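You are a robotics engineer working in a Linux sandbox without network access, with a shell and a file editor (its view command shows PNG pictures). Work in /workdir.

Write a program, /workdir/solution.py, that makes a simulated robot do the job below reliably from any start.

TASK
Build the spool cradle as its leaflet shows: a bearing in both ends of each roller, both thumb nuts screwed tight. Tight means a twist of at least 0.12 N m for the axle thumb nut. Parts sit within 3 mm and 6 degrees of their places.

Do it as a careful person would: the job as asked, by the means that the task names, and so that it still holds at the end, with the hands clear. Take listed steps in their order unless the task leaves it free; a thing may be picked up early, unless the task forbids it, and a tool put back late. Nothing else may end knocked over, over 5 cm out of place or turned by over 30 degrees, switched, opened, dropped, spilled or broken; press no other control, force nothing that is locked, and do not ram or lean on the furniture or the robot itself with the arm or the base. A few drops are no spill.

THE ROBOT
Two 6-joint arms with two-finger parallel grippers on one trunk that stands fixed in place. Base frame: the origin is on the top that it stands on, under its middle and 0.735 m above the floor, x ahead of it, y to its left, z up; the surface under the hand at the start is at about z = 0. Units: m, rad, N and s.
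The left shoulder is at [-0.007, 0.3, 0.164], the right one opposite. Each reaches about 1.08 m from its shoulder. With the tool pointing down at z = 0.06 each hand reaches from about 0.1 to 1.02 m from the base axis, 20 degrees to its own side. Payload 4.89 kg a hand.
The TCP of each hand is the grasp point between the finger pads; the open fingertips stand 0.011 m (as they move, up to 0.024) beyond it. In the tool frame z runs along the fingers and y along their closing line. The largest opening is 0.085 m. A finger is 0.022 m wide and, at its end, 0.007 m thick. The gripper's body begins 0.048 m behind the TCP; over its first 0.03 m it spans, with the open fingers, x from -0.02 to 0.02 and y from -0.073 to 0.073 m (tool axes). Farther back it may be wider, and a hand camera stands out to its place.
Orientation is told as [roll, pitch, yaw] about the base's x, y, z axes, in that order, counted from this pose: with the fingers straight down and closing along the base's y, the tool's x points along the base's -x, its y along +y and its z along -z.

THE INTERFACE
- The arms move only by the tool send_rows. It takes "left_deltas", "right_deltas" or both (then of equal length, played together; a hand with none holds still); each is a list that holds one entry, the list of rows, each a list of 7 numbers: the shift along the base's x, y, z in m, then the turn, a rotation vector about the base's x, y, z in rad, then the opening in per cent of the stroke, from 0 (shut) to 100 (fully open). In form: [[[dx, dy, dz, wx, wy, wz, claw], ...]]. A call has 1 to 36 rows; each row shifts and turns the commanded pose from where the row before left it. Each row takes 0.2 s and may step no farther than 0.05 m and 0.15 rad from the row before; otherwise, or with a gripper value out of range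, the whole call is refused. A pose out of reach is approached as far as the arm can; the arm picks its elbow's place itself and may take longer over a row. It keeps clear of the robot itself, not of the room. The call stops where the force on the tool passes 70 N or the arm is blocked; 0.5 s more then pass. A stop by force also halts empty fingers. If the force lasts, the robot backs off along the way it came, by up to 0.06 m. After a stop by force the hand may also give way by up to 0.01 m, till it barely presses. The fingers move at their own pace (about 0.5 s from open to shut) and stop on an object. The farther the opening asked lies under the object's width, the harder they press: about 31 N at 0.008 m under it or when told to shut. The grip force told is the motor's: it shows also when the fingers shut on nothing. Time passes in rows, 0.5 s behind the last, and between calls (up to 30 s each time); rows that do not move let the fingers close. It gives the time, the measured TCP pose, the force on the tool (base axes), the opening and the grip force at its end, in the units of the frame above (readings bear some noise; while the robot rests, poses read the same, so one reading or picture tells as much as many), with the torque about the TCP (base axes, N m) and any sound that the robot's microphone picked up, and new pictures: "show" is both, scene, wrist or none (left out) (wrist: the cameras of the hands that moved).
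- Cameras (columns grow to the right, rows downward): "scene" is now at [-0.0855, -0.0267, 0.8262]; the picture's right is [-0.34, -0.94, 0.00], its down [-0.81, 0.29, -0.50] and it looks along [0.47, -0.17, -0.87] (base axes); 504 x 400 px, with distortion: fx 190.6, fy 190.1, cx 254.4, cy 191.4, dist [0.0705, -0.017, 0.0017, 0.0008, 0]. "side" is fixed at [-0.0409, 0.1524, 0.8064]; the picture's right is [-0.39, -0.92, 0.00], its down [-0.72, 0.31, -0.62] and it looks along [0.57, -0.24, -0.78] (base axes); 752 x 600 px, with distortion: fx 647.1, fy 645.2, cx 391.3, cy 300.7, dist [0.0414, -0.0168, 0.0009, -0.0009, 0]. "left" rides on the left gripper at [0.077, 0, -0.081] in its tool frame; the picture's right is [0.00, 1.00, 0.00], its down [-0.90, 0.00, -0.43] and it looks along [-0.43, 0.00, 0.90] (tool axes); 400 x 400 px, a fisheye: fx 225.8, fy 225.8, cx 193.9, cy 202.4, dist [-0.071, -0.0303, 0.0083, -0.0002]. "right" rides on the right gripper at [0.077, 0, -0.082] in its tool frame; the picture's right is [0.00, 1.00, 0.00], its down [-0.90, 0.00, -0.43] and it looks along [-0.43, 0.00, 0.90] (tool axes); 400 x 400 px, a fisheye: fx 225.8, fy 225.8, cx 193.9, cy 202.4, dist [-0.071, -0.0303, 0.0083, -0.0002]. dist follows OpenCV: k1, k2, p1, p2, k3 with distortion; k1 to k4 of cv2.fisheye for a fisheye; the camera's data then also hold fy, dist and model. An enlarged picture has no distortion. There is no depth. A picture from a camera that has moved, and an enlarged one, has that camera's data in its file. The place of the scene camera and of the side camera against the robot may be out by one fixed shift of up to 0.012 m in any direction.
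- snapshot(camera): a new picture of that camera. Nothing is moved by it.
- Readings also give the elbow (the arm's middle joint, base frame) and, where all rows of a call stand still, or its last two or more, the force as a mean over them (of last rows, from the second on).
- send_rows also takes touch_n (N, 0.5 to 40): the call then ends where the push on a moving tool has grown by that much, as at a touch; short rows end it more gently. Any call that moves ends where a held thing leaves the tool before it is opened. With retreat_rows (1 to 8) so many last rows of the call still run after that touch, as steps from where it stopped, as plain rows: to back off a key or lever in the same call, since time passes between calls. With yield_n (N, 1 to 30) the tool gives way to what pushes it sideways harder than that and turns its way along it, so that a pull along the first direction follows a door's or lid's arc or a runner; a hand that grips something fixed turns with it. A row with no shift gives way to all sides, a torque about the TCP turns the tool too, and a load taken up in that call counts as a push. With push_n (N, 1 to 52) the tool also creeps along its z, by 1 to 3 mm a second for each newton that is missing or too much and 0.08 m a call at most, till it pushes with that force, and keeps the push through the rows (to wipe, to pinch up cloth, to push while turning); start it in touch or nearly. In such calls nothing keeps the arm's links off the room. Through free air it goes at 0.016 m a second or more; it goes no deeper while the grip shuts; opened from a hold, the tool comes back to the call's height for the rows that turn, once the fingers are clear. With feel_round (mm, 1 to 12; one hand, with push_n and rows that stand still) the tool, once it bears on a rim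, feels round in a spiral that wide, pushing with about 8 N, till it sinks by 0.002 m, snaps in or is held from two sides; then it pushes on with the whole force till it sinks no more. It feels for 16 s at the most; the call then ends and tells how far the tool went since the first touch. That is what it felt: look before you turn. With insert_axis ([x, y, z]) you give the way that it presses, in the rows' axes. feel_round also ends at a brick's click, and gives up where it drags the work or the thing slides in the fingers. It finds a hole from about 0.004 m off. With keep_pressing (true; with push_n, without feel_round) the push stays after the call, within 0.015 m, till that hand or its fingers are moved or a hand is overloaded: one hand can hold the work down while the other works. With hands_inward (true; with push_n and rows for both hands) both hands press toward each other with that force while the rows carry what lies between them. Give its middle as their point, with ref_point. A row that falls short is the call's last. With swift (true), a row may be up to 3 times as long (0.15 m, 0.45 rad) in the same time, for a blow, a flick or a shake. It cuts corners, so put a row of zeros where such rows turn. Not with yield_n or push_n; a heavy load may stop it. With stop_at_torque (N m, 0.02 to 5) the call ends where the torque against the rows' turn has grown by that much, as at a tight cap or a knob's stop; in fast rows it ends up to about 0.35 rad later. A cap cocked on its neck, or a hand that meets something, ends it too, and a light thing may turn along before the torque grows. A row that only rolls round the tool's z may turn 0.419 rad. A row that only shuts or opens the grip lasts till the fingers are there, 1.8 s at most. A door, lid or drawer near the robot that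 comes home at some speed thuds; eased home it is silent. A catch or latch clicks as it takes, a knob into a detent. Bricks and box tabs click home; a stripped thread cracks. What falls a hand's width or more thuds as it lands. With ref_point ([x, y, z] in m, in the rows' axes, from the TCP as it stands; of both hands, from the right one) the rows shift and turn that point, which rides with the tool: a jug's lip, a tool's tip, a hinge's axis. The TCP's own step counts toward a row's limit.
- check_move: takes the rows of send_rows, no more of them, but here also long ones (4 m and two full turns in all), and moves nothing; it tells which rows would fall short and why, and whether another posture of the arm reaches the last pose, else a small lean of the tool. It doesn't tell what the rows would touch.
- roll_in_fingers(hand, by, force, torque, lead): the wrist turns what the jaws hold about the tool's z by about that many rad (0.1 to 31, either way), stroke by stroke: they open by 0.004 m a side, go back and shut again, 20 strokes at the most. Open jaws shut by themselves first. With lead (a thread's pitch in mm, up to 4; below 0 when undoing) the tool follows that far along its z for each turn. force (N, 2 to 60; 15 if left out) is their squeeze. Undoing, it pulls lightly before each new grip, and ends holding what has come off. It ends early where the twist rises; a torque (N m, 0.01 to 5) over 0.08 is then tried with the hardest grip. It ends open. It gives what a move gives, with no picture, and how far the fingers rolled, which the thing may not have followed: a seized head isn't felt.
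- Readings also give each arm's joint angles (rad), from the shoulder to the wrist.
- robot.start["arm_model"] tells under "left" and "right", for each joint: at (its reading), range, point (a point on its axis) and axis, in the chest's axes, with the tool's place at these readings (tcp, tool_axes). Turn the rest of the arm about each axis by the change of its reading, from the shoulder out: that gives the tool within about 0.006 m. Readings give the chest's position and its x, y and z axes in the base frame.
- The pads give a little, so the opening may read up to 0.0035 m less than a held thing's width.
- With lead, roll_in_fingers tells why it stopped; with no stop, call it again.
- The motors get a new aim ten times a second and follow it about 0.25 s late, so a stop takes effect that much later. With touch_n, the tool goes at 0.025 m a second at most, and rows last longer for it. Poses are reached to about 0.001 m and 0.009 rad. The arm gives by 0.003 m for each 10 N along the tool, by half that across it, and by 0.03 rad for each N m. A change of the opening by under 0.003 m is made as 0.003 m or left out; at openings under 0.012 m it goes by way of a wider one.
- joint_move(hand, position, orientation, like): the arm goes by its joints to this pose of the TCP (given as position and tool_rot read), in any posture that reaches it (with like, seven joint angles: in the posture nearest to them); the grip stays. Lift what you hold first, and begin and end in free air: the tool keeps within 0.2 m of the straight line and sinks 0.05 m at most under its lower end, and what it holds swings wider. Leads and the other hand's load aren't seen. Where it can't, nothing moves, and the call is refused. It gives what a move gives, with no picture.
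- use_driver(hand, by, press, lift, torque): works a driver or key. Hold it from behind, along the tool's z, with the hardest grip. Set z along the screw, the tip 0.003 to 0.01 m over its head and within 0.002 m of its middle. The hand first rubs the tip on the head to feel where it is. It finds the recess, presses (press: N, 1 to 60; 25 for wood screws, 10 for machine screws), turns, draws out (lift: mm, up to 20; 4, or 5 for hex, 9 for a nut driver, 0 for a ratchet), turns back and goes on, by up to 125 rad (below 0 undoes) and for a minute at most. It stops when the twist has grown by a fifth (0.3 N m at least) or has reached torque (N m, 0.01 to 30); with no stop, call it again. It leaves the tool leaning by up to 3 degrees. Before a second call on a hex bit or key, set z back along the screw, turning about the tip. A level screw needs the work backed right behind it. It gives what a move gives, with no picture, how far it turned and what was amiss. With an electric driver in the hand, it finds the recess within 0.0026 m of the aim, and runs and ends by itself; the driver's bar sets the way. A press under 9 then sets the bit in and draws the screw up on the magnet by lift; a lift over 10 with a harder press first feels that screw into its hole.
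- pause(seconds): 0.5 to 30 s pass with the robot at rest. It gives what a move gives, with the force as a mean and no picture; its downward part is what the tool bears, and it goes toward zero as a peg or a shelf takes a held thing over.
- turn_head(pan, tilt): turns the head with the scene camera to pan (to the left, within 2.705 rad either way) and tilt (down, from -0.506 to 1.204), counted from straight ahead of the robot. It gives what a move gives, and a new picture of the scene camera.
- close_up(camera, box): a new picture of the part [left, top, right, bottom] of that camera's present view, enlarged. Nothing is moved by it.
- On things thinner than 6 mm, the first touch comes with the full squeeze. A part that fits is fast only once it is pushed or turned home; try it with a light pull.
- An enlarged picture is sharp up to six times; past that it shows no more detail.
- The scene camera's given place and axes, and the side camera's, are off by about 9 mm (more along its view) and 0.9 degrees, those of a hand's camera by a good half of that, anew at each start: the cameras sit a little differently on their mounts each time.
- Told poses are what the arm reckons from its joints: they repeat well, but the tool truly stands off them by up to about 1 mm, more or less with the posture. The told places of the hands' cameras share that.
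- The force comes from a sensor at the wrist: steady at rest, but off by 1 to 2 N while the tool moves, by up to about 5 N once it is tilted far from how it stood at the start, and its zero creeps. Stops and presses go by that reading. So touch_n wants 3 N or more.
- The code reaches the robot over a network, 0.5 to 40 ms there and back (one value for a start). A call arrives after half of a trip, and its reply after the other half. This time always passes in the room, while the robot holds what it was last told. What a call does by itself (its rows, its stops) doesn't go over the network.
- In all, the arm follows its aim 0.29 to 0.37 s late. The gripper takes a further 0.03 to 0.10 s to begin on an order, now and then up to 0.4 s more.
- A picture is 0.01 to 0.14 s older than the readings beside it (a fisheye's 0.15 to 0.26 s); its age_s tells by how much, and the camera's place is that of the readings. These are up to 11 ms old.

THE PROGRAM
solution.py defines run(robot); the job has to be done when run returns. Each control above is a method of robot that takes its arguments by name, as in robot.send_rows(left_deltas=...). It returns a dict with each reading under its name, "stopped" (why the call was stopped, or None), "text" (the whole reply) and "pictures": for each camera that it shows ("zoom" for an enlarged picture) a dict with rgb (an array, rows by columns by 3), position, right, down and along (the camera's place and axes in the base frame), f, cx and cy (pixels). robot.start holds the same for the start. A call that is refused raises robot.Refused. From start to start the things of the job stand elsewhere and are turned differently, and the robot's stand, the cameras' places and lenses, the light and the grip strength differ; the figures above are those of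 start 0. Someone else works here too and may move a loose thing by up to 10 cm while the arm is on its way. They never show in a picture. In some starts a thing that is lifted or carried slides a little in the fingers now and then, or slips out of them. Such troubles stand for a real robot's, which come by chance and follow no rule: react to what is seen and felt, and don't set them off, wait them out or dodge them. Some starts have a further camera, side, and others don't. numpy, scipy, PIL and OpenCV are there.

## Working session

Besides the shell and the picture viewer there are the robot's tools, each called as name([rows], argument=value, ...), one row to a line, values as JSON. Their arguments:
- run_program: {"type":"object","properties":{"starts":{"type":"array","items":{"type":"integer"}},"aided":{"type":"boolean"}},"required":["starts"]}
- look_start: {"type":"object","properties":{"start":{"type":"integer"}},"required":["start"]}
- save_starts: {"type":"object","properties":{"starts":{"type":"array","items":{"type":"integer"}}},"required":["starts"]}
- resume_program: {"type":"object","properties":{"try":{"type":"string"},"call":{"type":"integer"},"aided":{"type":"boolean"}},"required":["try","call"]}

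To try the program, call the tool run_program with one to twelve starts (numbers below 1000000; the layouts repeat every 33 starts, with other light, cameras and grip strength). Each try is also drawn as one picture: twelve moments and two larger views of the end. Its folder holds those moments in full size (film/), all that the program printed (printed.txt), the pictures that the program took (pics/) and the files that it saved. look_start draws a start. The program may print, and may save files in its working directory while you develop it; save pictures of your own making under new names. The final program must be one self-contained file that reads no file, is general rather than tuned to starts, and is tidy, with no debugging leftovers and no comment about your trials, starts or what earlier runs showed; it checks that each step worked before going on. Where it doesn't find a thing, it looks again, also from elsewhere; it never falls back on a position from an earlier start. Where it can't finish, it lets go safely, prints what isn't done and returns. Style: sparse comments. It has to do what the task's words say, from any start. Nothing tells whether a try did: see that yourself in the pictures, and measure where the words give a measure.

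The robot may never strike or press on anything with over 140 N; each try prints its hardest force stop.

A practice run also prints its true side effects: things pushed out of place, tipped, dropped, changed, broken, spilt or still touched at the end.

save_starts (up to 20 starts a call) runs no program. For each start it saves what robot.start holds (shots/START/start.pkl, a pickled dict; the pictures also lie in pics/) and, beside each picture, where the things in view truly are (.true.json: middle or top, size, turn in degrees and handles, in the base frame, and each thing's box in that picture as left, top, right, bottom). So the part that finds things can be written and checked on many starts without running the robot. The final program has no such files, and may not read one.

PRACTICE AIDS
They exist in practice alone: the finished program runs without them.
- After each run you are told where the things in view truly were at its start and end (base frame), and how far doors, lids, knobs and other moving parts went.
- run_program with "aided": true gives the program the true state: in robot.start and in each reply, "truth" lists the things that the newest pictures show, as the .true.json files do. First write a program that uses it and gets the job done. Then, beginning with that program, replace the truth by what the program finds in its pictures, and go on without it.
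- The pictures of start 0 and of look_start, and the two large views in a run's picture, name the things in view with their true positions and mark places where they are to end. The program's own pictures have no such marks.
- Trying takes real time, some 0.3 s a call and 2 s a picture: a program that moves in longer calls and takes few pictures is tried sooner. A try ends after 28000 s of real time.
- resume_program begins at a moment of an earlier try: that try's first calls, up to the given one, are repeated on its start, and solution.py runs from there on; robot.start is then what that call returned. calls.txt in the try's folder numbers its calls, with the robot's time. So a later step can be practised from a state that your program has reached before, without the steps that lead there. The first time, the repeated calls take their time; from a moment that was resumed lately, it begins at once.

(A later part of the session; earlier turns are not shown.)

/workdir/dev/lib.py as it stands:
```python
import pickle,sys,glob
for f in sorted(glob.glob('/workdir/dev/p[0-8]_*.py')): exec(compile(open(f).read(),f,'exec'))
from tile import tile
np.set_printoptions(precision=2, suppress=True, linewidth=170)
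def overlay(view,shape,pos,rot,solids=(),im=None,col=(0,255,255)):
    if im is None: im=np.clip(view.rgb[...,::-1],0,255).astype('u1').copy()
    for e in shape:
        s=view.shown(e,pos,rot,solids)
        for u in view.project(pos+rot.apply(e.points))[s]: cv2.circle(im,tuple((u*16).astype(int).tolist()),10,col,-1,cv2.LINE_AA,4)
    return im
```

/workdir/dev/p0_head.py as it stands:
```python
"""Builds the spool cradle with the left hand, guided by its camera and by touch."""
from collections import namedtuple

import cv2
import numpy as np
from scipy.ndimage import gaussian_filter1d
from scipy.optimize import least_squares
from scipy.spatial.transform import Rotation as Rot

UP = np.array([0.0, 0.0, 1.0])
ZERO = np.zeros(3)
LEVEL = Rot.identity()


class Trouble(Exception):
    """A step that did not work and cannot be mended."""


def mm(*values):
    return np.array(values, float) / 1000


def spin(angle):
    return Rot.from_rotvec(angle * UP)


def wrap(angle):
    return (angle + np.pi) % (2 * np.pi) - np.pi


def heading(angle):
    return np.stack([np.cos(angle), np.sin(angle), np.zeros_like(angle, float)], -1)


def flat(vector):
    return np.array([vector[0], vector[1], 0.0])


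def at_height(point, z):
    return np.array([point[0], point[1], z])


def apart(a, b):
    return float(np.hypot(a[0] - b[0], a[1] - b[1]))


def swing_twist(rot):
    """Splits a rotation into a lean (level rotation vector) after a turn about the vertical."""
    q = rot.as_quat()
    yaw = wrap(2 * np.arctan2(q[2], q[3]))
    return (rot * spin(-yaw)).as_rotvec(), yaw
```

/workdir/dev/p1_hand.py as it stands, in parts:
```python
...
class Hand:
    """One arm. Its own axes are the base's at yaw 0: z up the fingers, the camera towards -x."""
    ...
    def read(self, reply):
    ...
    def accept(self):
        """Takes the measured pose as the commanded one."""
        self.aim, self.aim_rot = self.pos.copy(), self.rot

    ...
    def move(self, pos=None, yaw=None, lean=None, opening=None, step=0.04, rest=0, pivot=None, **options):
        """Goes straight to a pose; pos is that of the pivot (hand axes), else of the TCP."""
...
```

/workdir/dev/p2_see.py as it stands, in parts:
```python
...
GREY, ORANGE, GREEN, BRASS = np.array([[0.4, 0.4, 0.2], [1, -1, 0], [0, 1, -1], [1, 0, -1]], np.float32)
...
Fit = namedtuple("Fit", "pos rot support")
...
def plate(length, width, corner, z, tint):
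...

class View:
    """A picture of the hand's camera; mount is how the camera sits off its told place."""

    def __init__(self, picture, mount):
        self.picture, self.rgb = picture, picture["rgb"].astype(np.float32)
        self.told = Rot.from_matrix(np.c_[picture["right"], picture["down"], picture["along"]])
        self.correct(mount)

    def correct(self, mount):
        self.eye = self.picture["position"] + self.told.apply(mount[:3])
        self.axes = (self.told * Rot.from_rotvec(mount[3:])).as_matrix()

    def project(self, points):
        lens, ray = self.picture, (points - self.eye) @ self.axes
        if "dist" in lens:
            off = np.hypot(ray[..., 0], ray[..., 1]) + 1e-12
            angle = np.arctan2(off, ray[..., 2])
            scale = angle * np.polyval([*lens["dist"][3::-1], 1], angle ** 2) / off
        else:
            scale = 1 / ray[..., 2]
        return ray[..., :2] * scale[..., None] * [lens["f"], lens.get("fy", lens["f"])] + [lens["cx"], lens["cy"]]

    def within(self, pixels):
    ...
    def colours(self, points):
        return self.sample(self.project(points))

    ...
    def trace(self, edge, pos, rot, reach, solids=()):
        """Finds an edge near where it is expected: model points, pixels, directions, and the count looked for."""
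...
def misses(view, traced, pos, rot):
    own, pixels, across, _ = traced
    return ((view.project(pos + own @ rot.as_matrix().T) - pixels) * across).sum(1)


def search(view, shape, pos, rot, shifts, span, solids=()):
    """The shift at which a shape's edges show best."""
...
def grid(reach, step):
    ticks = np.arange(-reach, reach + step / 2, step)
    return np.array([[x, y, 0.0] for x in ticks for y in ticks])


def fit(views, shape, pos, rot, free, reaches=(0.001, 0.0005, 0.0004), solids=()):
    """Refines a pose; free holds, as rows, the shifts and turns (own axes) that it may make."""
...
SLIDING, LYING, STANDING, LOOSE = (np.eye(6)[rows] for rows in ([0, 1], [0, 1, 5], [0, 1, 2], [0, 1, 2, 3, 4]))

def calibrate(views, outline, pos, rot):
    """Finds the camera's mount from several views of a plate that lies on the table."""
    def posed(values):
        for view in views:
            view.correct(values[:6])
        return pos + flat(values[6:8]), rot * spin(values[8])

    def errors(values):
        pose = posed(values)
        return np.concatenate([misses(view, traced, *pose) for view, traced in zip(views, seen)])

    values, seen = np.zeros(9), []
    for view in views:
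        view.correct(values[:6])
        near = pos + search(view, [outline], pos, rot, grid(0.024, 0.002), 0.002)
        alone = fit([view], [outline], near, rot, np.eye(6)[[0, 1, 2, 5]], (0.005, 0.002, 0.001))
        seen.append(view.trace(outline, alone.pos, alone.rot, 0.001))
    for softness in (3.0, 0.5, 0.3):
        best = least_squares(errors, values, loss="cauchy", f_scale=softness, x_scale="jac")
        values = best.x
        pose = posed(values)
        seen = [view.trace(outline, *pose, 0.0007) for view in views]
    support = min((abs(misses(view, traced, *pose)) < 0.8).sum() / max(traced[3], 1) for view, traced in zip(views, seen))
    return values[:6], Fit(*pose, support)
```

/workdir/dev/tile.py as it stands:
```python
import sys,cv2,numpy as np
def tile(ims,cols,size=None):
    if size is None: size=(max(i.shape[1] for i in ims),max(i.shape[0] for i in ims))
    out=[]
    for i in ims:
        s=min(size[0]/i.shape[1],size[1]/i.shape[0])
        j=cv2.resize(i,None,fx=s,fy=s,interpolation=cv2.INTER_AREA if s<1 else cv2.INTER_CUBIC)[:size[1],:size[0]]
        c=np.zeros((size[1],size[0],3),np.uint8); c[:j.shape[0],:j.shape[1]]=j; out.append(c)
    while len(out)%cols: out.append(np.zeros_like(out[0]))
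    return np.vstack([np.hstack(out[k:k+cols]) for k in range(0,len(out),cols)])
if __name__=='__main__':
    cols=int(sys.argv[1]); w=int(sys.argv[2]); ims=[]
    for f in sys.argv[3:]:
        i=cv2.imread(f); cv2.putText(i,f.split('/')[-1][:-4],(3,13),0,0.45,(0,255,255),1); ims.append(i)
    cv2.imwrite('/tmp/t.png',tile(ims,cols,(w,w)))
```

```bash
cd /workdir/dev; cat > t2.py <<'E'
from lib import *
OUT=plate(.132,.056,.0085,.008,ORANGE)
M=pickle.load(open('/tmp/M.pkl','rb')); ims=[]
for s in (1,3,7,5):
    D,T=pickle.load(open(f'/workdir/runs/009_start{s}/data.pkl','rb'))
    t=[t for t in T if 'cheek' in t['name']][0]
    V=[View(d[2],np.zeros(6)) for d in D[4:10]]
    m,f=calibrate(V,OUT,flat(t['centre']),spin(np.radians(t['yaw'])))
    print(s,t['centre'])
    for v,d in zip(V,D[4:10]):
        g=fit([v],[OUT],f.pos,f.rot,np.eye(6)[[0,1,2,5]],(.002,.001,.0005))
        A=Rot.from_rotvec(d[4]); 
        print('  ',(g.pos-f.pos)*1e3,(g.rot*f.rot.inv()).as_rotvec()[2:]*1e3,round(g.support,2),'told cam in hand',A.inv().apply(v.picture['position']-d[3])*1e3,(A.inv()*v.told).as_rotvec()*1e3, swing_twist(A)[0]*1e3)
        if s in(3,7): ims.append(overlay(v,[OUT],f.pos,f.rot))
cv2.imwrite('/tmp/t.png',tile(ims,6,(266,266)))
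E
python3 t2.py
```

```text
1 [0.436, -0.027, 0.004]
   [ 0.09 -0.04  0.09] [0.2] 1.0 told cam in hand [-77.54  -0.87  81.65] [1974.6  1975.64  446.9 ] [-2.01  1.99  0.  ]
   [0.53 0.02 0.59] [0.01] 1.0 told cam in hand [-76.    -1.12  81.9 ] [1974.77 1974.7   446.84] [-2. -0. -0.]
   [-0.43  0.03  0.22] [0.15] 1.0 told cam in hand [-75.8   -0.72  82.1 ] [1974.13 1974.77  446.96] [-2. -0. -0.]
   [ 0.02  0.03 -0.03] [-0.63] 1.0 told cam in hand [-77.73  -0.89  81.75] [1973.9  1975.81  445.95] [-1.99  2.01  0.  ]
   [ 0.01  0.02 -0.2 ] [-0.36] 1.0 told cam in hand [-77.9    0.86  81.9 ] [1975.28 1974.94  447.32] [0. 0. 0.]
   [-0.16 -0.07  0.31] [-0.13] 1.0 told cam in hand [-77.5    0.65  81.9 ] [1975.3  1974.69  447.23] [0. 0. 0.]
3 [0.482, 0.008, 0.004]
   [ 0.06 -0.05  0.34] [0.36] 1.0 told cam in hand [-76.     0.64  82.1 ] [1973.6 1974.   447.1] [0. 0. 0.]
   [ 0.2  -0.03  0.19] [-0.27] 1.0 told cam in hand [-77.79   0.89  81.79] [1973.41 1976.14  448.14] [-2.01  5.   -0.  ]
   [-0.1   0.07  0.14] [-0.66] 1.0 told cam in hand [-77.39   0.84  81.89] [1975.78 1974.65  447.07] [-2.02  4.99 -0.  ]
   [-0.02  0.28  0.4 ] [-1.97] 1.0 told cam in hand [-75.96   0.33  81.65] [1972.28 1975.08  448.58] [ 2. -0.  0.]
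   [ 0.28  0.72 -0.52] [-0.61] 1.0 told cam in hand [-76.14  -0.8   82.05] [1975.36 1975.48  444.83] [ 0. -2.  0.]
   [-0.46 -0.07  0.08] [0.11] 1.0 told cam in hand [-75.94  -0.9   81.85] [1975.16 1975.16  444.79] [ 0. -2.  0.]
7 [0.504, 0.021, 0.004]
   [-0.03  0.02  0.28] [-0.12] 1.0 told cam in hand [-76.1  -0.7  79.9] [1972.86 1973.11  445.62] [0. 1. 0.]
   [0.48 0.04 0.65] [-0.16] 1.0 told cam in hand [-75.54   0.39  79.95] [1975.49 1972.97  450.35] [-2.  2.  0.]
   [-0.08 -0.04  0.17] [-0.3] 1.0 told cam in hand [-75.18   0.29  80.2 ] [1976.64 1973.99  448.3 ] [-2.  4.  0.]
   [ 0.04 -0.24 -0.7 ] [1.73] 1.0 told cam in hand [-76.14  -0.56  79.95] [1972.98 1974.42  444.51] [-2. -0.  0.]
   [-0.04 -1.13  0.05] [-0.88] 1.0 told cam in hand [-76.84  -0.35  79.97] [1975.2  1974.54  442.98] [ 2.01  2.99 -0.  ]
   [ 0.39  0.02 -0.43] [-0.58] 1.0 told cam in hand [-77.04  -0.12  80.27] [1974.46 1975.78  443.14] [2.01 2.99 0.  ]
5 [0.42, -0.005, 0.004]
   [ 0.07  0.05 -0.13] [-0.27] 1.0 told cam in hand [-78.06  -0.3   81.54] [1972.65 1974.81  448.03] [2.   0.01 0.  ]
   [ 0.01 -0.01 -0.01] [0.04] 1.0 told cam in hand [-76.44  -1.01  82.06] [1974.03 1975.5   448.37] [-2.01  1.99  0.  ]
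   [-0.01  0.04  0.01] [-0.11] 1.0 told cam in hand [-76.64  -1.11  81.86] [1973.74 1975.44  448.8 ] [-2.01  1.99  0.  ]
   [ 0.02 -0.11 -0.12] [0.07] 1.0 told cam in hand [-77.64  -0.15  81.56] [1970.78 1975.58  447.94] [-2. -2.  0.]
   [-0.32 -0.07  0.09] [-0.42] 1.0 told cam in hand [-77.26   0.89  81.93] [1972.72 1977.19  446.03] [ 2.99 -3.01 -0.  ]
   [ 0.02 -0.05 -0.46] [0.3] 1.0 told cam in hand [-77.4   1.   81.7] [1971.75 1976.84  445.62] [-3.    0.01 -0.  ]
```

```bash
cd /workdir/dev; cat > t3.py <<'E'
from lib import *
OUT=plate(.132,.056,.0085,.008,ORANGE)
for s in (1,2,3,4,5,6,7,8,9,10,11,33):
    D,T=pickle.load(open(f'/workdir/runs/009_start{s}/data.pkl','rb'))
    t=[t for t in T if 'cheek' in t['name']][0]
    if s==1: print([repr(list(D[4][2][k])) for k in('position','right','along')],list(D[4][3]))
    off=np.mean([Rot.from_rotvec(d[4]).inv().apply(d[2]['position']-d[3]) for d in (D[5],D[6],D[8],D[9])],0)
    R0=Rot.concatenate([Rot.from_rotvec(d[4]).inv()*View(d[2],np.zeros(6)).told for d in D]).mean()
    out=[]
    for up,ur in((0,0),(1,0),(0,1),(1,1)):
        V=[]
        for d in D[4:10]:
            p=dict(d[2]); A=Rot.from_rotvec(d[4])
            if up: p['position']=d[3]+A.apply(off)
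            if ur: p['right'],p['down'],p['along']=(A*R0).as_matrix().T
            V.append(View(p,np.zeros(6)))
        m,f=calibrate(V,OUT,flat(t['centre']),spin(np.radians(t['yaw'])))
        e=[fit([v],[OUT],f.pos,f.rot,np.eye(6)[[0,1,2,5]],(.002,.001,.0005)).pos-f.pos for v in V]
        out.append(np.sqrt((np.array(e)[:,:2]**2).sum(1).mean())*1e3)
        if (up,ur)==(1,0): c=(f.pos-flat(t['centre']))[:2]*1e3
    print(s,np.array(out),off*1e3,c)
    if s in(1,7):
        for d in D[4:]: 
            A=Rot.from_rotvec(d[4]); print('    ',d[0],d[3],(d[2]['position']-d[3]-A.apply(off))*1e3,(View(d[2],np.zeros(6)).told*(A*R0).inv()).as_rotvec()*1e3) if d[0]!='roller' else 0
E
python3 t3.py
```

```text
['[np.float64(0.4354), np.float64(-0.0259), np.float64(0.2415)]', '[np.float64(1.0), np.float64(0.0044), np.float64(-0.0017)]', '[np.float64(0.0003), np.float64(-0.432), np.float64(-0.9019)]'] [np.float64(0.4364), np.float64(-0.1036), np.float64(0.16)]
1 [0.29 0.2  0.25 0.17] [-76.8   -0.08  81.95] [-0.86 -0.06]
     cheek [ 0.44 -0.1   0.16] [-0.79  0.74 -0.3 ] [-0.05  0.04  0.48]
     cheek [ 0.44 -0.03  0.16] [-0.8   1.03 -0.05] [ 0.29  0.44 -0.14]
     cheek [ 0.36 -0.03  0.27] [-1.    0.63  0.15] [0.54 0.8  0.16]
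     cheek [0.44 0.   0.27] [-0.81  0.94 -0.2 ] [0.03 0.91 0.72]
     cheek [ 0.51 -0.03  0.27] [-1.1   0.93 -0.05] [ 0.35 -0.22 -0.14]
     cheek [ 0.46 -0.03  0.16] [-0.7   0.73 -0.05] [ 0.23 -0.31 -0.3 ]
     frame [ 0.46 -0.16  0.16] [-0.75  1.    0.05] [-0.31 -0.3  -0.13]
     spacer [ 0.57 -0.17  0.16] [-0.75  0.9  -0.25] [ 0.23 -0.6  -0.11]
     spacer [ 0.17 -0.18  0.16] [-0.72  0.94  0.  ] [0.97 1.39 0.35]
     nut [ 0.18 -0.06  0.16] [-0.78  0.8  -0.15] [-0.62  1.56  0.16]
     nut [ 0.25 -0.21  0.16] [-0.75  1.1  -0.15] [-0.53 -0.22 -0.5 ]
     rack [ 0.63 -0.03  0.16] [-0.75  0.7  -0.15] [ 0.54 -0.39 -0.32]
     bearing [ 0.63 -0.03  0.16] [-0.75  0.7  -0.15] [ 0.54 -0.39 -0.32]
     bar [ 0.63 -0.03  0.16] [-0.75  0.7  -0.15] [ 0.54 -0.39 -0.32]
2 [0.23 0.28 0.17 0.24] [-76.96   0.06  81.72] [ 0.13 -0.43]
3 [0.4  0.43 0.69 0.55] [-76.81   0.01  81.89] [0.35 0.94]
4 [0.39 0.23 0.46 0.23] [-76.79  -0.14  81.88] [-0.89 -0.45]
5 [0.15 0.16 0.09 0.18] [-76.94  -0.06  81.89] [-1.27 -1.19]
6 [0.21 0.22 0.26 0.29] [-76.92   0.04  81.9 ] [-0.13 -0.19]
7 [0.54 0.46 0.48 0.42] [-76.15   0.05  80.1 ] [-1.4   0.33]
     cheek [ 0.5  -0.06  0.16] [-0.75 -0.05 -0.2 ] [-0.59  0.38  0.01]
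     cheek [0.5  0.02 0.16] [-0.61 -0.34 -0.15] [-3.75  1.05 -0.45]
     cheek [0.43 0.02 0.27] [-0.97 -0.24  0.11] [-3.51 -0.9  -0.56]
     cheek [0.5  0.05 0.27] [-0.62 -0.01 -0.15] [0.6  0.54 0.57]
     cheek [0.58 0.02 0.27] [-0.69 -0.4  -0.13] [-0.17  2.47 -0.41]
     cheek [0.52 0.02 0.16] [-0.89 -0.17  0.17] [-0.07  2.67  0.62]
     frame [ 0.42 -0.17  0.16] [-1.   -0.21  0.05] [ 0.15 -0.15  1.06]
     spacer [ 0.27 -0.03  0.16] [-0.7  -0.31 -0.05] [ 0.15 -0.35  1.62]
     spacer [0.34 0.   0.16] [-1.1  -0.21  0.15] [ 0.24 -0.25  1.29]
     nut [ 0.24 -0.16  0.16] [-0.8  -0.21 -0.15] [0.56 0.59 1.51]
     nut [ 0.34 -0.04  0.16] [-0.8  -0.41 -0.15] [ 0.29 -0.11  1.04]
     rack [ 0.64 -0.04  0.16] [-0.71 -0.31 -0.05] [-0.29  0.35 -0.82]
     bearing [ 0.64 -0.04  0.16] [-0.71 -0.31 -0.05] [-0.29  0.33 -0.87]
     bar [ 0.64 -0.04  0.16] [-0.71 -0.31 -0.05] [-0.29  0.33 -0.87]
8 [0.22 0.2  0.41 0.29] [-76.9    0.02  81.76] [ 0.84 -0.3 ]
9 [0.29 0.29 0.5  0.41] [-76.74  -0.03  81.84] [-0.44 -1.24]
10 [0.24 0.29 0.31 0.28] [-76.94  -0.12  81.87] [-0.56  0.37]
11 [0.23 0.26 0.1  0.15] [-76.93   0.01  81.73] [-0.52 -0.04]
33 [0.25 0.39 0.3  0.31] [-76.84   0.16  81.75] [-0.02 -0.36]
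```

```bash
cd /workdir; cat > dev/e8.py <<'E'


import pickle
np.set_printoptions(precision=3, suppress=True, linewidth=160)
def run(robot):
    L, R = Hand(robot, 'left'), Hand(robot, 'right')
    T = {}
    def note(r):
        for t in r.get('truth', []):
            T[(t['name'], tuple(t['centre']))] = t
    note(robot.start)
    R.move(at_height(R.pos, 0.42)); ok = R.move(np.array([0.48, -0.14, 0.86]), lean=np.array([0, -1.3, 0]), rest=2)
    print('right', ok, R.pos, R.joints)
    D = []
    fish = robot.start['pictures']['left']
    def zoom(name, X, rad):
        pic = dict(fish); A = L.rot*Rot.from_euler('xyz', robot.start['left_tool_rot']).inv()
        pic['position'] = L.pos + A.apply(fish['position']-robot.start['left_position'])
        for k in ('right', 'down', 'along'): pic[k] = A.apply(fish[k])
        X = np.array(X, float)
        uv = View(pic, np.zeros(6)).project(X + rad*np.array([[1,0,0],[-1,0,0],[0,1,0],[0,-1,0]]) @ L.rot.as_matrix().T)
        box = np.clip(np.r_[uv.min(0), uv.max(0)], 0, 400)
        r = robot.close_up(camera='left', box=[float(b) for b in box]); note(r)
        if len(D) == 7: print(list(r))
        D.append((name, X, r['pictures']['zoom'], L.pos, L.rot.as_rotvec(), L.joints))
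    for x, y in ((0.58, -0.05), (0.4, -0.05), (0.22, -0.05), (0.22, -0.21), (0.4, -0.21), (0.58, -0.21)):
        L.move(np.array([x, y, 0.25]), -np.pi/2, ZERO, rest=3, show='wrist'); note(L.reply)
        if apart(L.pos, L.aim) > 0.002: print('short', L.pos, L.aim); L.accept()
        D.append(('fish', None, L.reply['pictures']['left'], L.pos, L.rot.as_rotvec(), L.joints))
    c = flat([t['centre'] for (m, _), t in T.items() if 'cheek' in m][0])
    if abs(c[0] - 0.504) < 0.001 or abs(c[0] - 0.482) < 0.001:
        for z in (0.27, 0.16):
            for yaw in (-3, -2, -1, 0, 1, 0, -1, -2, -3):
                L.move(c + z*UP, yaw, rest=3); zoom('cheek', c, 0.085)
        for a in (0, 1.57, 3.14, 4.71, 0):
            L.move(c + 0.2*UP + 0.08*heading(a), -1.57, rest=3); zoom('cheek', c, 0.085)
            robot.pause(seconds=2); zoom('cheek', c, 0.085)
    pickle.dump((D, list(T.values())), open('data.pkl', 'wb'))
    L.move(np.array([0.4, -0.1, 0.2]), -np.pi/2)
    for p in ([0.16, -0.24, 0.03], [0.15, -0.2, 0.03], [0.18, -0.28, 0.03], [0.16, -0.24, 0.25], [0.4, -0.2, 0.33], [0.3, -0.2, 0.33]):
        out = []
        for yaw in (-3.3, -2.4, -1.57, -0.8, 0, 0.8, 1.5):
            d = np.array(p) - L.aim; t = yaw - L.yaw
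            out.append(int('every' in robot.check_move(left_deltas=[[[d[0], d[1], 0, 0, 0, t/2, 100], [0, 0, 0, 0, 0, t/2, 100], [0, 0, d[2], 0, 0, 0, 100]]])['text']))
        if abs(c[0] - 0.504) < 0.001: print(p, out)
E
cat dev/p0_head.py dev/p1_hand.py dev/p2_see.py dev/e8.py > solution.py
```

```text
(no output)
```

run_program(starts=[7,3,4], aided=true)

```text
start 7: the program ran to its end; ended at 97 s after 107 calls; force stops 0; side effects: none; picture: runs/011_start7/film.png
truly, at the start (base frame, m): cradle frame middle [0.421, -0.166, 0.055], turned 46.0 degrees; sealed roller bearing middle [0.655, 0.014, 0.015], turned -176.0 degrees; sealed roller bearing middle [0.613, 0.012, 0.015], turned -176.0 degrees; sealed roller bearing middle [0.658, -0.027, 0.015], turned -176.0 degrees; sealed roller bearing middle [0.616, -0.03, 0.015], turned -176.0 degrees; flanged roller middle [0.177, -0.176, 0.036], turned 151.0 degrees; axle spacer middle [0.274, -0.028, 0.004], turned -130.0 degrees; brace bar middle [0.662, -0.083, 0.051], turned -176.0 degrees; flanged roller middle [0.496, -0.054, 0.036], turned -115.0 degrees; axle spacer middle [0.341, 0.001, 0.004], turned 114.0 degrees; brace bar middle [0.62, -0.086, 0.051], turned -176.0 degrees; cradle cheek middle [0.504, 0.021, 0.004], turned -3.0 degrees; axle thumb nut middle [0.241, -0.164, 0.007], turned -163.0 degrees; axle thumb nut middle [0.345, -0.044, 0.007], turned -28.0 degrees; spool cradle leaflet middle [0.392, -0.406, 0.133], turned 163.0 degrees; bearing rack middle [0.637, -0.036, 0.011], turned -176.0 degrees
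truly, at the end (base frame, m): cradle frame middle [0.421, -0.166, 0.055], turned 46.0 degrees; sealed roller bearing middle [0.655, 0.014, 0.015], turned -176.0 degrees; sealed roller bearing middle [0.613, 0.012, 0.015], turned -176.0 degrees; sealed roller bearing middle [0.658, -0.027, 0.015], turned -176.0 degrees; sealed roller bearing middle [0.616, -0.03, 0.015], turned -176.0 degrees; flanged roller middle [0.177, -0.176, 0.036], turned 151.0 degrees; axle spacer middle [0.274, -0.028, 0.004], turned -130.0 degrees; brace bar middle [0.662, -0.083, 0.051], turned -176.0 degrees; flanged roller middle [0.496, -0.054, 0.036], turned -115.0 degrees; axle spacer middle [0.341, 0.001, 0.004], turned 114.0 degrees; brace bar middle [0.62, -0.086, 0.051], turned -176.0 degrees; cradle cheek middle [0.504, 0.021, 0.004], turned -3.0 degrees; axle thumb nut middle [0.241, -0.164, 0.007], turned -163.0 degrees; axle thumb nut middle [0.345, -0.044, 0.007], turned -28.0 degrees; bearing rack middle [0.637, -0.036, 0.011], turned -176.0 degrees; spool cradle leaflet middle [0.392, -0.406, 0.133], turned 163.0 degrees
right True [ 0.48 -0.14  0.86] [0.574, -0.073, 0.0, 0.981, 2.159, 2.121, 0.171]
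['stopped', 'text', '3.36 times; it has an f, cx and cy of its own', 'truth', 'pictures']
[0.16, -0.24, 0.03] [1, 1, 1, 1, 1, 1, 1]
[0.15, -0.2, 0.03] [1, 1, 1, 1, 1, 1, 1]
[0.18, -0.28, 0.03] [1, 1, 1, 1, 1, 1, 1]
[0.16, -0.24, 0.25] [1, 1, 1, 1, 1, 1, 1]
[0.4, -0.2, 0.33] [1, 1, 1, 1, 1, 1, 1]
[0.3, -0.2, 0.33] [1, 1, 1, 1, 1, 1, 1]

start 3: the program ran to its end; ended at 98 s after 107 calls; force stops 0; side effects: none; picture: runs/011_start3/film.png
truly, at the start (base frame, m): cradle frame middle [0.48, -0.164, 0.055], turned -20.0 degrees; sealed roller bearing middle [0.678, 0.017, 0.015], turned 164.0 degrees; sealed roller bearing middle [0.637, 0.029, 0.015], turned 164.0 degrees; sealed roller bearing middle [0.666, -0.023, 0.015], turned 164.0 degrees; sealed roller bearing middle [0.625, -0.012, 0.015], turned 164.0 degrees; flanged roller middle [0.274, 0.006, 0.036], turned 23.0 degrees; axle spacer middle [0.271, -0.099, 0.004], turned 144.0 degrees; brace bar middle [0.65, -0.077, 0.051], turned 164.0 degrees; flanged roller middle [0.291, -0.2, 0.036], turned -150.0 degrees; axle spacer middle [0.349, -0.114, 0.004], turned 60.0 degrees; brace bar middle [0.61, -0.065, 0.051], turned 164.0 degrees; cradle cheek middle [0.482, 0.008, 0.004], turned 1.0 degrees; axle thumb nut middle [0.415, -0.074, 0.007], turned 85.0 degrees; axle thumb nut middle [0.159, 0.006, 0.007], turned 30.0 degrees; spool cradle leaflet middle [0.498, -0.403, 0.133], turned 172.0 degrees; bearing rack middle [0.644, -0.024, 0.011], turned 164.0 degrees
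truly, at the end (base frame, m): cradle frame middle [0.48, -0.164, 0.055], turned -20.0 degrees; sealed roller bearing middle [0.678, 0.017, 0.015], turned 164.0 degrees; sealed roller bearing middle [0.637, 0.029, 0.015], turned 164.0 degrees; sealed roller bearing middle [0.666, -0.023, 0.015], turned 164.0 degrees; sealed roller bearing middle [0.625, -0.012, 0.015], turned 164.0 degrees; flanged roller middle [0.274, 0.006, 0.036], turned 23.0 degrees; axle spacer middle [0.271, -0.099, 0.004], turned 144.0 degrees; brace bar middle [0.65, -0.077, 0.051], turned 164.0 degrees; flanged roller middle [0.291, -0.2, 0.036], turned -150.0 degrees; axle spacer middle [0.349, -0.114, 0.004], turned 60.0 degrees; brace bar middle [0.61, -0.065, 0.051], turned 164.0 degrees; cradle cheek middle [0.482, 0.008, 0.004], turned 1.0 degrees; axle thumb nut middle [0.415, -0.074, 0.007], turned 85.0 degrees; axle thumb nut middle [0.159, 0.006, 0.007], turned 30.0 degrees; bearing rack middle [0.644, -0.024, 0.011], turned 164.0 degrees; spool cradle leaflet middle [0.498, -0.403, 0.133], turned 172.0 degrees
right True [ 0.48 -0.14  0.86] [0.574, -0.072, 0.0, 0.976, 2.152, 2.124, 0.176]
['stopped', 'text', '3.38 times; it has an f, cx and cy of its own', 'truth', 'pictures']

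start 4: the program ran to its end; ended at 24 s after 51 calls; force stops 0; side effects: none; picture: runs/011_start4/film.png
truly, at the start (base frame, m): cradle frame middle [0.553, -0.172, 0.055], turned -16.0 degrees; sealed roller bearing middle [0.663, 0.024, 0.015], turned -162.0 degrees; sealed roller bearing middle [0.623, 0.011, 0.015], turned -162.0 degrees; sealed roller bearing middle [0.675, -0.016, 0.015], turned -162.0 degrees; sealed roller bearing middle [0.635, -0.029, 0.015], turned -162.0 degrees; flanged roller middle [0.357, -0.182, 0.036], turned 32.0 degrees; axle spacer middle [0.455, -0.158, 0.004], turned 56.0 degrees; brace bar middle [0.692, -0.069, 0.051], turned -162.0 degrees; flanged roller middle [0.247, 0.029, 0.036], turned 4.0 degrees; axle spacer middle [0.461, -0.045, 0.004], turned -91.0 degrees; brace bar middle [0.652, -0.082, 0.051], turned -162.0 degrees; cradle cheek middle [0.528, -0.025, 0.004], turned 94.0 degrees; axle thumb nut middle [0.353, 0.053, 0.007], turned 125.0 degrees; axle thumb nut middle [0.22, -0.218, 0.007], turned -177.0 degrees; spool cradle leaflet middle [0.517, -0.356, 0.133], turned -174.0 degrees; bearing rack middle [0.658, -0.029, 0.011], turned -162.0 degrees
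truly, at the end (base frame, m): cradle frame middle [0.553, -0.172, 0.055], turned -16.0 degrees; sealed roller bearing middle [0.663, 0.024, 0.015], turned -162.0 degrees; sealed roller bearing middle [0.623, 0.011, 0.015], turned -162.0 degrees; sealed roller bearing middle [0.675, -0.016, 0.015], turned -162.0 degrees; sealed roller bearing middle [0.635, -0.029, 0.015], turned -162.0 degrees; flanged roller middle [0.357, -0.182, 0.036], turned 32.0 degrees; axle spacer middle [0.455, -0.158, 0.004], turned 56.0 degrees; brace bar middle [0.692, -0.069, 0.051], turned -162.0 degrees; flanged roller middle [0.247, 0.029, 0.036], turned 4.0 degrees; axle spacer middle [0.461, -0.045, 0.004], turned -91.0 degrees; brace bar middle [0.652, -0.082, 0.051], turned -162.0 degrees; cradle cheek middle [0.528, -0.025, 0.004], turned 94.0 degrees; axle thumb nut middle [0.353, 0.053, 0.007], turned 125.0 degrees; axle thumb nut middle [0.22, -0.218, 0.007], turned -177.0 degrees; spool cradle leaflet middle [0.517, -0.356, 0.133], turned -174.0 degrees; bearing rack middle [0.658, -0.029, 0.011], turned -162.0 degrees
right True [ 0.479 -0.14   0.861] [0.574, -0.073, 0.0, 0.977, 2.154, 2.122, 0.176]
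```

```bash
cd /workdir/dev; cat > t4.py <<'E'
from lib import *
OUT=plate(.132,.056,.0085,.008,ORANGE)
for s in (7,3):
    D,T=pickle.load(open(f'/workdir/runs/011_start{s}/data.pkl','rb')); D=D[6:]
    t=[t for t in T if 'cheek' in t['name']][0]
    V=[View(d[2],np.zeros(6)) for d in D]
    m,f=calibrate(V,OUT,flat(t['centre']),spin(np.radians(t['yaw'])))
    print(s,m*1e3)
    off=np.mean([Rot.from_rotvec(d[4]).inv().apply(d[2]['position']-d[3]) for d in D[:18]],0)
    R0=Rot.concatenate([Rot.from_rotvec(d[4]).inv()*v.told for d,v in zip(D,V)]).mean()
    for v,d in zip(V,D):
        g=fit([v],[OUT],f.pos,f.rot,np.eye(6)[[0,1,2,5]],(.002,.001,.0005))
        A=Rot.from_rotvec(d[4]); 
        print('  ',d[3],round(swing_twist(A)[1],1),(g.pos-f.pos)*1e3,(g.rot*f.rot.inv()).as_rotvec()[2:]*1e3,'|',(d[2]['position']-d[3]-A.apply(off))*1e3,(v.told*(A*R0).inv()).as_rotvec()*1e3, swing_twist(A)[0][:2]*1e3)
E
python3 t4.py | head -n 48
```

```text
7 [ -5.48   5.52 -13.62   3.18   2.44   2.64]
   [0.5  0.02 0.27] -3.0 [ 0.2  -0.2   0.83] [0.28] | [-0.82 -0.31 -0.21] [-3.18  0.51 -0.03] [1.7  2.26]
   [0.5  0.02 0.27] -2.0 [ 0.06 -0.14 -0.36] [-0.14] | [-0.45 -0.23 -0.21] [-1.23  0.41  0.48] [-0.56  3.56]
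   [0.5  0.02 0.27] -1.0 [ 0.22 -0.08  0.62] [0.95] | [-0.35  0.16 -0.06] [-1.24  1.81  0.56] [-1.61  2.53]
   [0.5  0.02 0.27] 0.0 [-0.41 -0.05  0.24] [-0.55] | [-0.83  0.04 -0.11] [ 1.04  1.89 -1.04] [-4.    1.99]
   [0.5  0.02 0.27] 1.0 [-0.1   0.05 -0.12] [-1.53] | [-0.73  0.04 -0.31] [-1.63  3.47  0.9 ] [-1.68  1.08]
   [0.5  0.02 0.27] 0.0 [-0.45 -0.15  0.41] [-0.29] | [-0.73  0.07 -0.21] [-0.38  2.06 -0.71] [-3.  2.]
   [0.5  0.02 0.27] -1.0 [-0.23 -0.08 -0.45] [0.65] | [-0.7  -0.06 -0.01] [0.74 1.65 1.2 ] [-4.37  3.14]
   [0.5  0.02 0.27] -2.0 [ 0.05 -0.44  0.4 ] [0.27] | [-0.46 -0.5  -0.11] [-0.91  0.11 -0.41] [ 1.82 -0.84]
   [0.5  0.02 0.27] -3.0 [0.63 0.03 1.05] [0.01] | [-0.68 -0.25 -0.01] [-1.93 -0.24  0.78] [-0.28  1.98]
   [0.5  0.02 0.16] -3.0 [0.61 0.57 0.82] [-0.1] | [-0.68 -0.15  0.09] [-2.24  0.06  0.9 ] [-0.28  1.98]
   [0.5  0.02 0.16] -2.0 [0.  0.3 0.2] [-0.23] | [-0.54 -0.02  0.19] [-0.91 -0.44 -1.07] [-0.98  2.65]
   [0.5  0.02 0.16] -1.0 [ 0.12  0.18 -0.11] [0.96] | [-0.56  0.38  0.14] [-0.32  1.14  0.45] [-1.08  1.69]
   [0.5  0.02 0.16] 0.0 [-0.21  0.08  0.29] [-0.36] | [-0.73  0.26  0.19] [-0.88  2.38 -0.51] [-0.  2.]
   [0.5  0.02 0.16] 1.0 [ 0.38  0.47 -0.64] [-2.58] | [-0.89  0.21  0.06] [-2.19  3.72 -0.34] [0.24 2.22]
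   [0.5  0.02 0.16] 0.0 [-0.21  0.07  0.42] [-0.4] | [-0.73  0.31  0.09] [-1.5   2.02  0.77] [0. 2.]
   [0.5  0.02 0.16] -1.0 [-0.04 -0.15 -0.23] [0.71] | [-0.44 -0.27  0.39] [ 0.5   2.29 -0.57] [-2.76  0.6 ]
   [0.5  0.02 0.16] -2.0 [-0.06  0.2   0.02] [0.23] | [-0.38 -0.4   0.07] [-1.51  0.33  0.46] [-1.89  3.07]
   [0.5  0.02 0.16] -3.0 [0.25 0.63 0.61] [-0.05] | [-0.86 -0.36  0.07] [-2.39  0.84  1.61] [-0.43  2.97]
   [0.58 0.02 0.2 ] -1.6 [ 0.11 -0.21 -0.05] [0.24] | [-0.42 -0.07 -0.13] [-0.94  0.88 -0.07] [-3.    1.99]
   [0.58 0.02 0.2 ] -1.6 [ 0.1  -0.2  -0.07] [0.17] | [-0.42 -0.07 -0.13] [-0.94  0.81 -0.33] [-3.    1.99]
   [0.5 0.1 0.2] -1.6 [-0.19  0.07 -0.07] [0.42] | [-0.72 -0.07 -0.03] [-1.39  0.77 -0.3 ] [-3.    1.99]
   [0.5 0.1 0.2] -1.6 [-0.09 -0.05 -0.05] [0.95] | [-0.72 -0.07  0.07] [-1.39  0.88 -0.23] [-3.    1.99]
   [0.42 0.02 0.2 ] -1.6 [-0.42  0.08  0.27] [0.55] | [-0.52 -0.17  0.07] [-1.21  0.77 -0.52] [-3.    1.99]
   [0.42 0.02 0.2 ] -1.6 [-0.43  0.12  0.43] [0.3] | [-0.42 -0.07  0.07] [-1.21  0.7  -0.56] [-3.    1.99]
   [ 0.5  -0.06  0.2 ] -1.6 [0.13 0.19 0.39] [-0.07] | [-0.42  0.03 -0.03] [-1.17  0.84 -0.42] [-3.    1.99]
   [ 0.5  -0.06  0.2 ] -1.6 [0.21 0.18 0.29] [-0.34] | [-0.42  0.03 -0.03] [-1.03  0.89 -0.49] [-3.    1.99]
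   [0.58 0.02 0.2 ] -1.6 [ 0.07 -0.23 -0.19] [-0.28] | [-0.62 -0.17  0.07] [-1.39  0.37 -0.26] [-3.    1.99]
   [0.58 0.02 0.2 ] -1.6 [ 0.13 -0.18 -0.1 ] [0.13] | [-0.62 -0.17  0.07] [-1.39  0.37 -0.21] [-3.    1.99]
3 [ -8.15  -2.94   6.46 -15.25  -2.68 -10.27]
   [0.48 0.01 0.27] -3.0 [0.4  0.2  0.74] [0.28] | [ 1.11 -0.83 -0.14] [-0.92 -0.87 -0.62] [-2.27  1.69]
   [0.48 0.01 0.27] -2.0 [-0.08  0.05  0.15] [0.34] | [ 0.41 -0.67 -0.19] [-0.44 -1.24  0.43] [0.83 1.82]
   [0.48 0.01 0.27] -1.0 [-0.04 -0.02  0.08] [-0.95] | [ 0.23 -0.76 -0.02] [-0.84  0.85 -0.07] [-0.84 -0.54]
   [0.48 0.01 0.27] -0.0 [-0.14  0.21  0.89] [-0.02] | [ 0.28 -0.98  0.26] [-0.99  0.82 -0.77] [-2.01 -1.99]
   [0.48 0.01 0.27] 1.0 [ 0.   -0.02  0.02] [1.36] | [ 0.62 -1.48  0.  ] [-1.7   1.47 -0.16] [-2.28  3.85]
   [0.48 0.01 0.27] 0.0 [-0.18  0.23  0.47] [-0.] | [ 0.19 -0.93 -0.1 ] [-0.84 -0.03 -0.24] [-0.01  4.  ]
   [0.48 0.01 0.27] -1.0 [-0.    0.14  0.34] [-0.29] | [ 0.48 -0.7   0.38] [-0.26  1.34 -0.04] [2.52 1.63]
   [0.48 0.01 0.27] -2.0 [0.11 0.05 0.3 ] [0.33] | [ 0.85 -0.74  0.11] [-0.9   0.54 -0.67] [0. 0.]
   [0.48 0.01 0.27] -3.0 [0.04 0.31 0.35] [0.1] | [ 0.96 -0.92  0.11] [-0.44  0.26 -0.07] [2.97 0.42]
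   [0.48 0.01 0.16] -3.0 [ 0.38 -0.37  0.32] [-0.22] | [ 1.06 -0.42 -0.09] [-0.48 -0.19  0.26] [2.97 0.42]
   [0.48 0.01 0.16] -2.0 [-0.17  0.08  0.23] [0.44] | [ 0.39 -0.43  0.15] [-0.45 -1.03  0.34] [ 0.97 -2.66]
   [0.48 0.01 0.16] -1.0 [-0.47  0.07  0.24] [-1.29] | [ 0.56 -0.68  0.06] [-1.22  1.42 -0.14] [ 0.46 -4.45]
   [0.48 0.01 0.16] -0.0 [-1.02 -0.35  0.58] [-0.15] | [ 0.41 -1.17  0.03] [-1.5   0.76 -0.79] [0.02 5.  ]
   [0.48 0.01 0.16] 1.0 [-0.92 -0.76  0.13] [2.5] | [ 0.74 -1.29 -0.07] [-1.14  1.96  0.42] [-3.66  3.55]
   [0.48 0.01 0.16] -0.0 [-0.97 -0.09  0.36] [0.11] | [ 0.42 -1.   -0.19] [-0.36  0.43  0.49] [-2.  0.]
   [0.48 0.01 0.16] -1.0 [-0.44  0.27 -0.12] [-1.31] | [ 0.5  -0.62 -0.3 ] [ 0.15  0.16 -1.39] [2.28 3.85]
   [0.48 0.01 0.16] -2.0 [0.1  0.1  0.14] [0.2] | [ 0.81 -0.3   0.  ] [-1.37 -0.17 -0.42] [4.47 0.16]
   [0.48 0.01 0.16] -3.0 [ 0.51 -0.58  0.17] [-0.28] | [ 1.27 -0.85 -0.01] [-1.46 -1.18 -0.45] [3.25 5.51]
```

```bash
cd /workdir/dev; cat > t5.py <<'E'
from lib import *
OUT=plate(.132,.056,.0085,.008,ORANGE)
for s in (7,3):
    D,T=pickle.load(open(f'/workdir/runs/011_start{s}/data.pkl','rb')); D=D[6:24]+D[24::2]
    t=[t for t in T if 'cheek' in t['name']][0]
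    V=[View(dict(d[2]),np.zeros(6)) for d in D]
    m,f=calibrate(V,OUT,flat(t['centre']),spin(np.radians(t['yaw'])))
    S=[]
    for v in V:
        g=fit([v],[OUT],f.pos,f.rot,np.eye(6)[[0,1,2,5]],(.002,.001,.0005)); S.append(v.trace(OUT,g.pos,g.rot,.0005))
    P0=[dict(v.picture) for v in V]
    groups={'base':range(9),'brot':[9,10,11],'f':[12],'fy':[13],'k':[14],'tilt':[15,16],'size':[17,18],'harm':[19,20,21,22]}
    def res(x):
        out=[]
        for v,d,p,tr in zip(V,D,P0,S):
            v.correct(x[:6]); yaw=swing_twist(Rot.from_rotvec(d[4]))[1]
            B=Rot.from_rotvec(x[9:12]+UP*(x[19:23]@[np.cos(yaw),np.sin(yaw),np.cos(2*yaw),np.sin(2*yaw)]))
            v.eye=d[3]+B.apply(v.eye-d[3]); v.axes=B.as_matrix()@v.axes
            X=f.pos+flat(x[6:8])+(Rot.from_rotvec([x[15],x[16],x[8]])*f.rot).apply(tr[0]*[1+x[17],1+x[18],1])
            r=(X-v.eye)@v.axes; q=r[:,:2]/r[:,2:]; q=q*(1+x[12]+x[14]*(q**2).sum(1,keepdims=True))*[1,1+x[13]]
            out.append(((q*p['f']+[p['cx'],p['cy']]-tr[1])*tr[2]).sum(1)/p['f']*1e3)
        return np.concatenate(out)
    for use in ([],['brot'],['f'],['fy'],['k'],['tilt'],['size'],['harm'],['brot','tilt'],['brot','tilt','f','fy'],['brot','tilt','f','fy','k','size'],list(groups)[1:]):
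        idx=[i for g in ['base']+use for i in groups[g]]
        def full(y):
            x=np.zeros(23); x[idx]=y; return x
        r=least_squares(lambda y:res(full(y)),np.r_[m,np.zeros(len(idx)-6)],x_scale='jac',loss='soft_l1',f_scale=.5)
        print(s,use,'rms mrad %.3f'%np.sqrt((r.fun**2).mean()),r.x[:6]*1e3,r.x[9:]*1e3)
E
python3 t5.py
```

```text
7 [] rms mrad 0.728 [ -4.99   5.66 -13.61   3.76   1.21   2.2 ] []
7 ['brot'] rms mrad 0.489 [  8.27   5.51 -13.5    2.37 -71.54 152.34] [  4.    -2.16 166.93]
7 ['f'] rms mrad 0.717 [ -4.97   5.46 -12.06   3.12   1.19   2.22] [-5.81]
7 ['fy'] rms mrad 0.728 [ -4.99   5.66 -13.65   3.8    1.22   2.23] [0.38]
7 ['k'] rms mrad 0.724 [ -4.97   5.67 -13.89   3.79   1.16   2.19] [5.76]
7 ['tilt'] rms mrad 0.714 [ -4.94   5.65 -13.63   3.71   1.08   2.18] [-3.04  4.15]
7 ['size'] rms mrad 0.662 [ -4.94   5.77 -13.73   3.87   1.08   2.3 ] [-0.38  4.89]
7 ['harm'] rms mrad 0.724 [ -5.06   5.66 -13.61   3.75   1.65   1.24] [ 0.24  1.11 -0.07  0.69]
7 ['brot', 'tilt'] rms mrad 0.477 [  8.41   5.55 -13.5    2.4  -72.32 153.99] [  4.06  -1.93 168.74  -4.87   2.91]
7 ['brot', 'tilt', 'f', 'fy'] rms mrad 0.452 [  9.59   5.39 -11.5    1.43 -79.46 168.35] [  4.1   -1.98 184.81  -5.96   2.81  -7.26  -0.36]
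7 ['brot', 'tilt', 'f', 'fy', 'k', 'size'] rms mrad 0.375 [  7.44   5.39 -13.01   1.7  -67.11 142.9 ] [  4.08  -1.92 156.46  -5.04   2.7   -4.78   0.78   2.34   1.46   5.21]
7 ['brot', 'f', 'fy', 'k', 'tilt', 'size', 'harm'] rms mrad 0.375 [  7.41   5.39 -13.02   1.73 -66.95 142.56] [  4.08  -1.93 155.81  -4.78   0.86   2.3   -4.95   2.94   1.5    5.24  -0.1   -0.46   0.18   0.45]
3 [] rms mrad 0.945 [ -8.37  -2.09   6.58 -13.21  -2.39 -10.7 ] []
3 ['brot'] rms mrad 0.601 [ -8.97  -1.3    6.73 -10.43   0.04 -11.65] [-5.06  3.21 -2.28]
3 ['f'] rms mrad 0.944 [ -8.37  -2.11   6.71 -13.29  -2.39 -10.71] [-0.56]
3 ['fy'] rms mrad 0.912 [ -8.3   -2.24   6.94 -14.    -2.65 -10.72] [-3.28]
3 ['k'] rms mrad 0.945 [ -8.37  -2.06   6.67 -13.14  -2.4  -10.7 ] [-1.26]
3 ['tilt'] rms mrad 0.943 [ -8.38  -2.06   6.57 -13.15  -2.36 -10.7 ] [-2.23 -0.69]
3 ['size'] rms mrad 0.896 [ -8.52  -2.15   5.78 -14.19  -1.94 -10.72] [4.15 5.45]
3 ['harm'] rms mrad 0.944 [ -8.35  -2.09   6.58 -13.2   -2.52 -10.49] [-0.16 -0.66  0.42 -0.39]
3 ['brot', 'tilt'] rms mrad 0.602 [ -9.08  -1.29   6.73 -10.45   0.65 -12.84] [-5.    3.23 -3.66 -4.29  0.24]
3 ['brot', 'tilt', 'f', 'fy'] rms mrad 0.530 [-10.15  -1.4    7.61 -11.67   7.01 -26.12] [ -5.17   3.14 -18.41  -7.05  -0.76  -1.69  -4.12]
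3 ['brot', 'tilt', 'f', 'fy', 'k', 'size'] rms mrad 0.497 [-10.52  -1.32   6.64 -11.9    8.88 -29.61] [ -5.11   3.15 -22.37  -8.37  -0.21  -1.37  -2.98   3.37   2.77   3.88]
3 ['brot', 'f', 'fy', 'k', 'tilt', 'size', 'harm'] rms mrad 0.494 [-10.46  -1.36   6.7  -12.01   8.55 -28.99] [ -5.07   3.18 -21.25  -1.28  -3.45   3.58  -8.88  -0.51   2.54   3.59   0.03   0.52  -0.05  -1.68]
```

```bash
cd /workdir/dev; python3 - <<'E'
s=open('p2_see.py').read()
a=s.index('class View:'); b=s.index('    def project')
s=s[:a]+'''class View:
    """A picture of the hand's camera, placed by the TCP, the camera's told axes and the arm's bearing."""

    def __init__(self, picture, tcp, told, bearing, mount):
        self.picture, self.rgb = picture, picture["rgb"].astype(np.float32)
        self.tcp, self.told, self.bearing = tcp, told, bearing
        self.correct(mount)

    def correct(self, mount):
        """The mount holds the camera's place from the TCP, its turn off the told axes, and the arm's tilt."""
        turned = Rot.from_rotvec(spin(self.bearing).apply(flat(mount[6:]))) * self.told
        self.eye = self.tcp + turned.apply(mount[:3])
        self.axes = (turned * Rot.from_rotvec(mount[3:6])).as_matrix()

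'''+s[b:]
a=s.index('def calibrate')
s=s[:a]+'''class Camera:
    """The camera on a hand."""

    def __init__(self, hand):
        self.hand, self.lens = hand, hand.robot.start["pictures"][hand.side]
        told = self.axes_of(self.lens)
        self.seat = hand.rot.inv() * told
        self.mount = np.r_[told.inv().apply(self.lens["position"] - hand.pos), np.zeros(5)]

    @staticmethod
    def axes_of(picture):
        return Rot.from_matrix(np.c_[picture["right"], picture["down"], picture["along"]])

    def view(self, picture, told=None):
        told = self.axes_of(picture) if told is None else told
        return View(picture, self.hand.pos, told, -self.hand.joints[0], self.mount)

    def wide(self):
        return self.view(self.hand.robot.snapshot(camera=self.hand.side)["pictures"][self.hand.side])

    def look(self, points, margin):
        """An enlarged picture that holds these points."""
        rim = margin * heading(np.arange(8) * np.pi / 4)
        pixels = self.view(self.lens, self.hand.rot * self.seat).project(np.reshape(points, (-1, 1, 3)) + rim)
        size = np.array(self.lens["rgb"].shape[1::-1])
        low, high = np.clip(pixels.min((0, 1)), 0, size - 40), np.clip(pixels.max((0, 1)), 40, size)
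        reply = self.hand.robot.close_up(camera=self.hand.side, box=[*map(float, low), *map(float, high)])
        return self.view(reply["pictures"]["zoom"])

    def calibrate(self, views, outline, pos, rot):
        """Finds the mount from several views of a plate that lies on the table."""
        def posed(values):
            for view in views:
                view.correct(self.mount + values[:8])
            return pos + flat(values[8:10]), rot * spin(values[10])

        def errors(values):
            pose = posed(values)
            return np.concatenate([misses(view, traced, *pose) for view, traced in zip(views, seen)] + [values * 20])

        seen, values = [], np.zeros(11)
        for view in views:
            near = pos + search(view, [outline], pos, rot, grid(0.03, 0.002), 0.002)
            alone = fit([view], [outline], near, rot, np.eye(6)[[0, 1, 2, 5]], (0.005, 0.002, 0.001))
            seen.append(view.trace(outline, alone.pos, alone.rot, 0.001))
        for softness in (3.0, 0.5, 0.4):
            values = least_squares(errors, values, loss="cauchy", f_scale=softness, x_scale="jac").x
            pose = posed(values)
            seen = [view.trace(outline, *pose, 0.001) for view in views]
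        support = [(abs(misses(view, traced, *pose)) < 1.5).sum() / max(traced[3], 1) for view, traced in zip(views, seen)]
        if min(support) > 0.5:
            self.mount = self.mount + values[:8]
        return Fit(*pose, min(support))


'''
open('p2_see.py','w').write(s)
E
cat >> lib.py <<'E'
class Fake: pass
def load(path):
    D,T=pickle.load(open(path,'rb'))
    cam=Camera.__new__(Camera); told=Camera.axes_of(D[0][2])
    cam.mount=np.r_[told.inv().apply(D[0][2]['position']-D[0][3]),np.zeros(5)]
    def views(ds): return [View(d[2],d[3],Camera.axes_of(d[2]),-d[5][0] if len(d)>5 else np.arctan2(d[3][1]-.42,d[3][0]-.06)+.2,cam.mount) for d in ds]
    g=lambda n:[t for t in T if n in t['name']]
    return D,g,cam,views
E
cat > t6.py <<'E'
from lib import *
OUT=plate(.1323,.0563,.0086,.008,ORANGE)
xs=np.arange(0.08,0.8,0.001); ys=np.arange(0.16,-0.4,-0.001)
ims=[]
for s in (7,3):
    D,g,cam,views=load(f'/workdir/runs/011_start{s}/data.pkl')
    t=g('cheek')[0]; m0=cam.mount
    f=cam.calibrate(views(D[6:]),OUT,flat(t['centre']),spin(np.radians(t['yaw']))); print((cam.mount-m0)*1e3,f.support,f.pos*1e3)
    print(np.array([fit([v],[OUT],f.pos,f.rot,LYING,(.002,.001,.0005)).pos-f.pos for v in views(D[6:])]).std(0)*1e3)
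    X=np.dstack([*np.meshgrid(xs,ys),np.full((len(ys),len(xs)),.008)])
    P=np.array([v.colours(X) for v in views(D[:6])])
    ims+=[np.median(P,0)[...,::-1].astype('u1'),np.sort(P,0)[-2][...,::-1].astype('u1')]
cv2.imwrite('/tmp/t.png',tile(ims,2))
E
python3 t6.py
```

```text
[ -3.42   4.83 -14.39   2.14  -0.08   1.47   3.77  -1.24] 1.0 [503.49  21.83   0.  ]
[0.12 0.14 0.  ]
[ -9.57  -2.82   5.6  -11.58   0.34  -9.18  -7.77   0.74] 1.0 [481.17   7.83   0.  ]
[0.13 0.09 0.  ]
```

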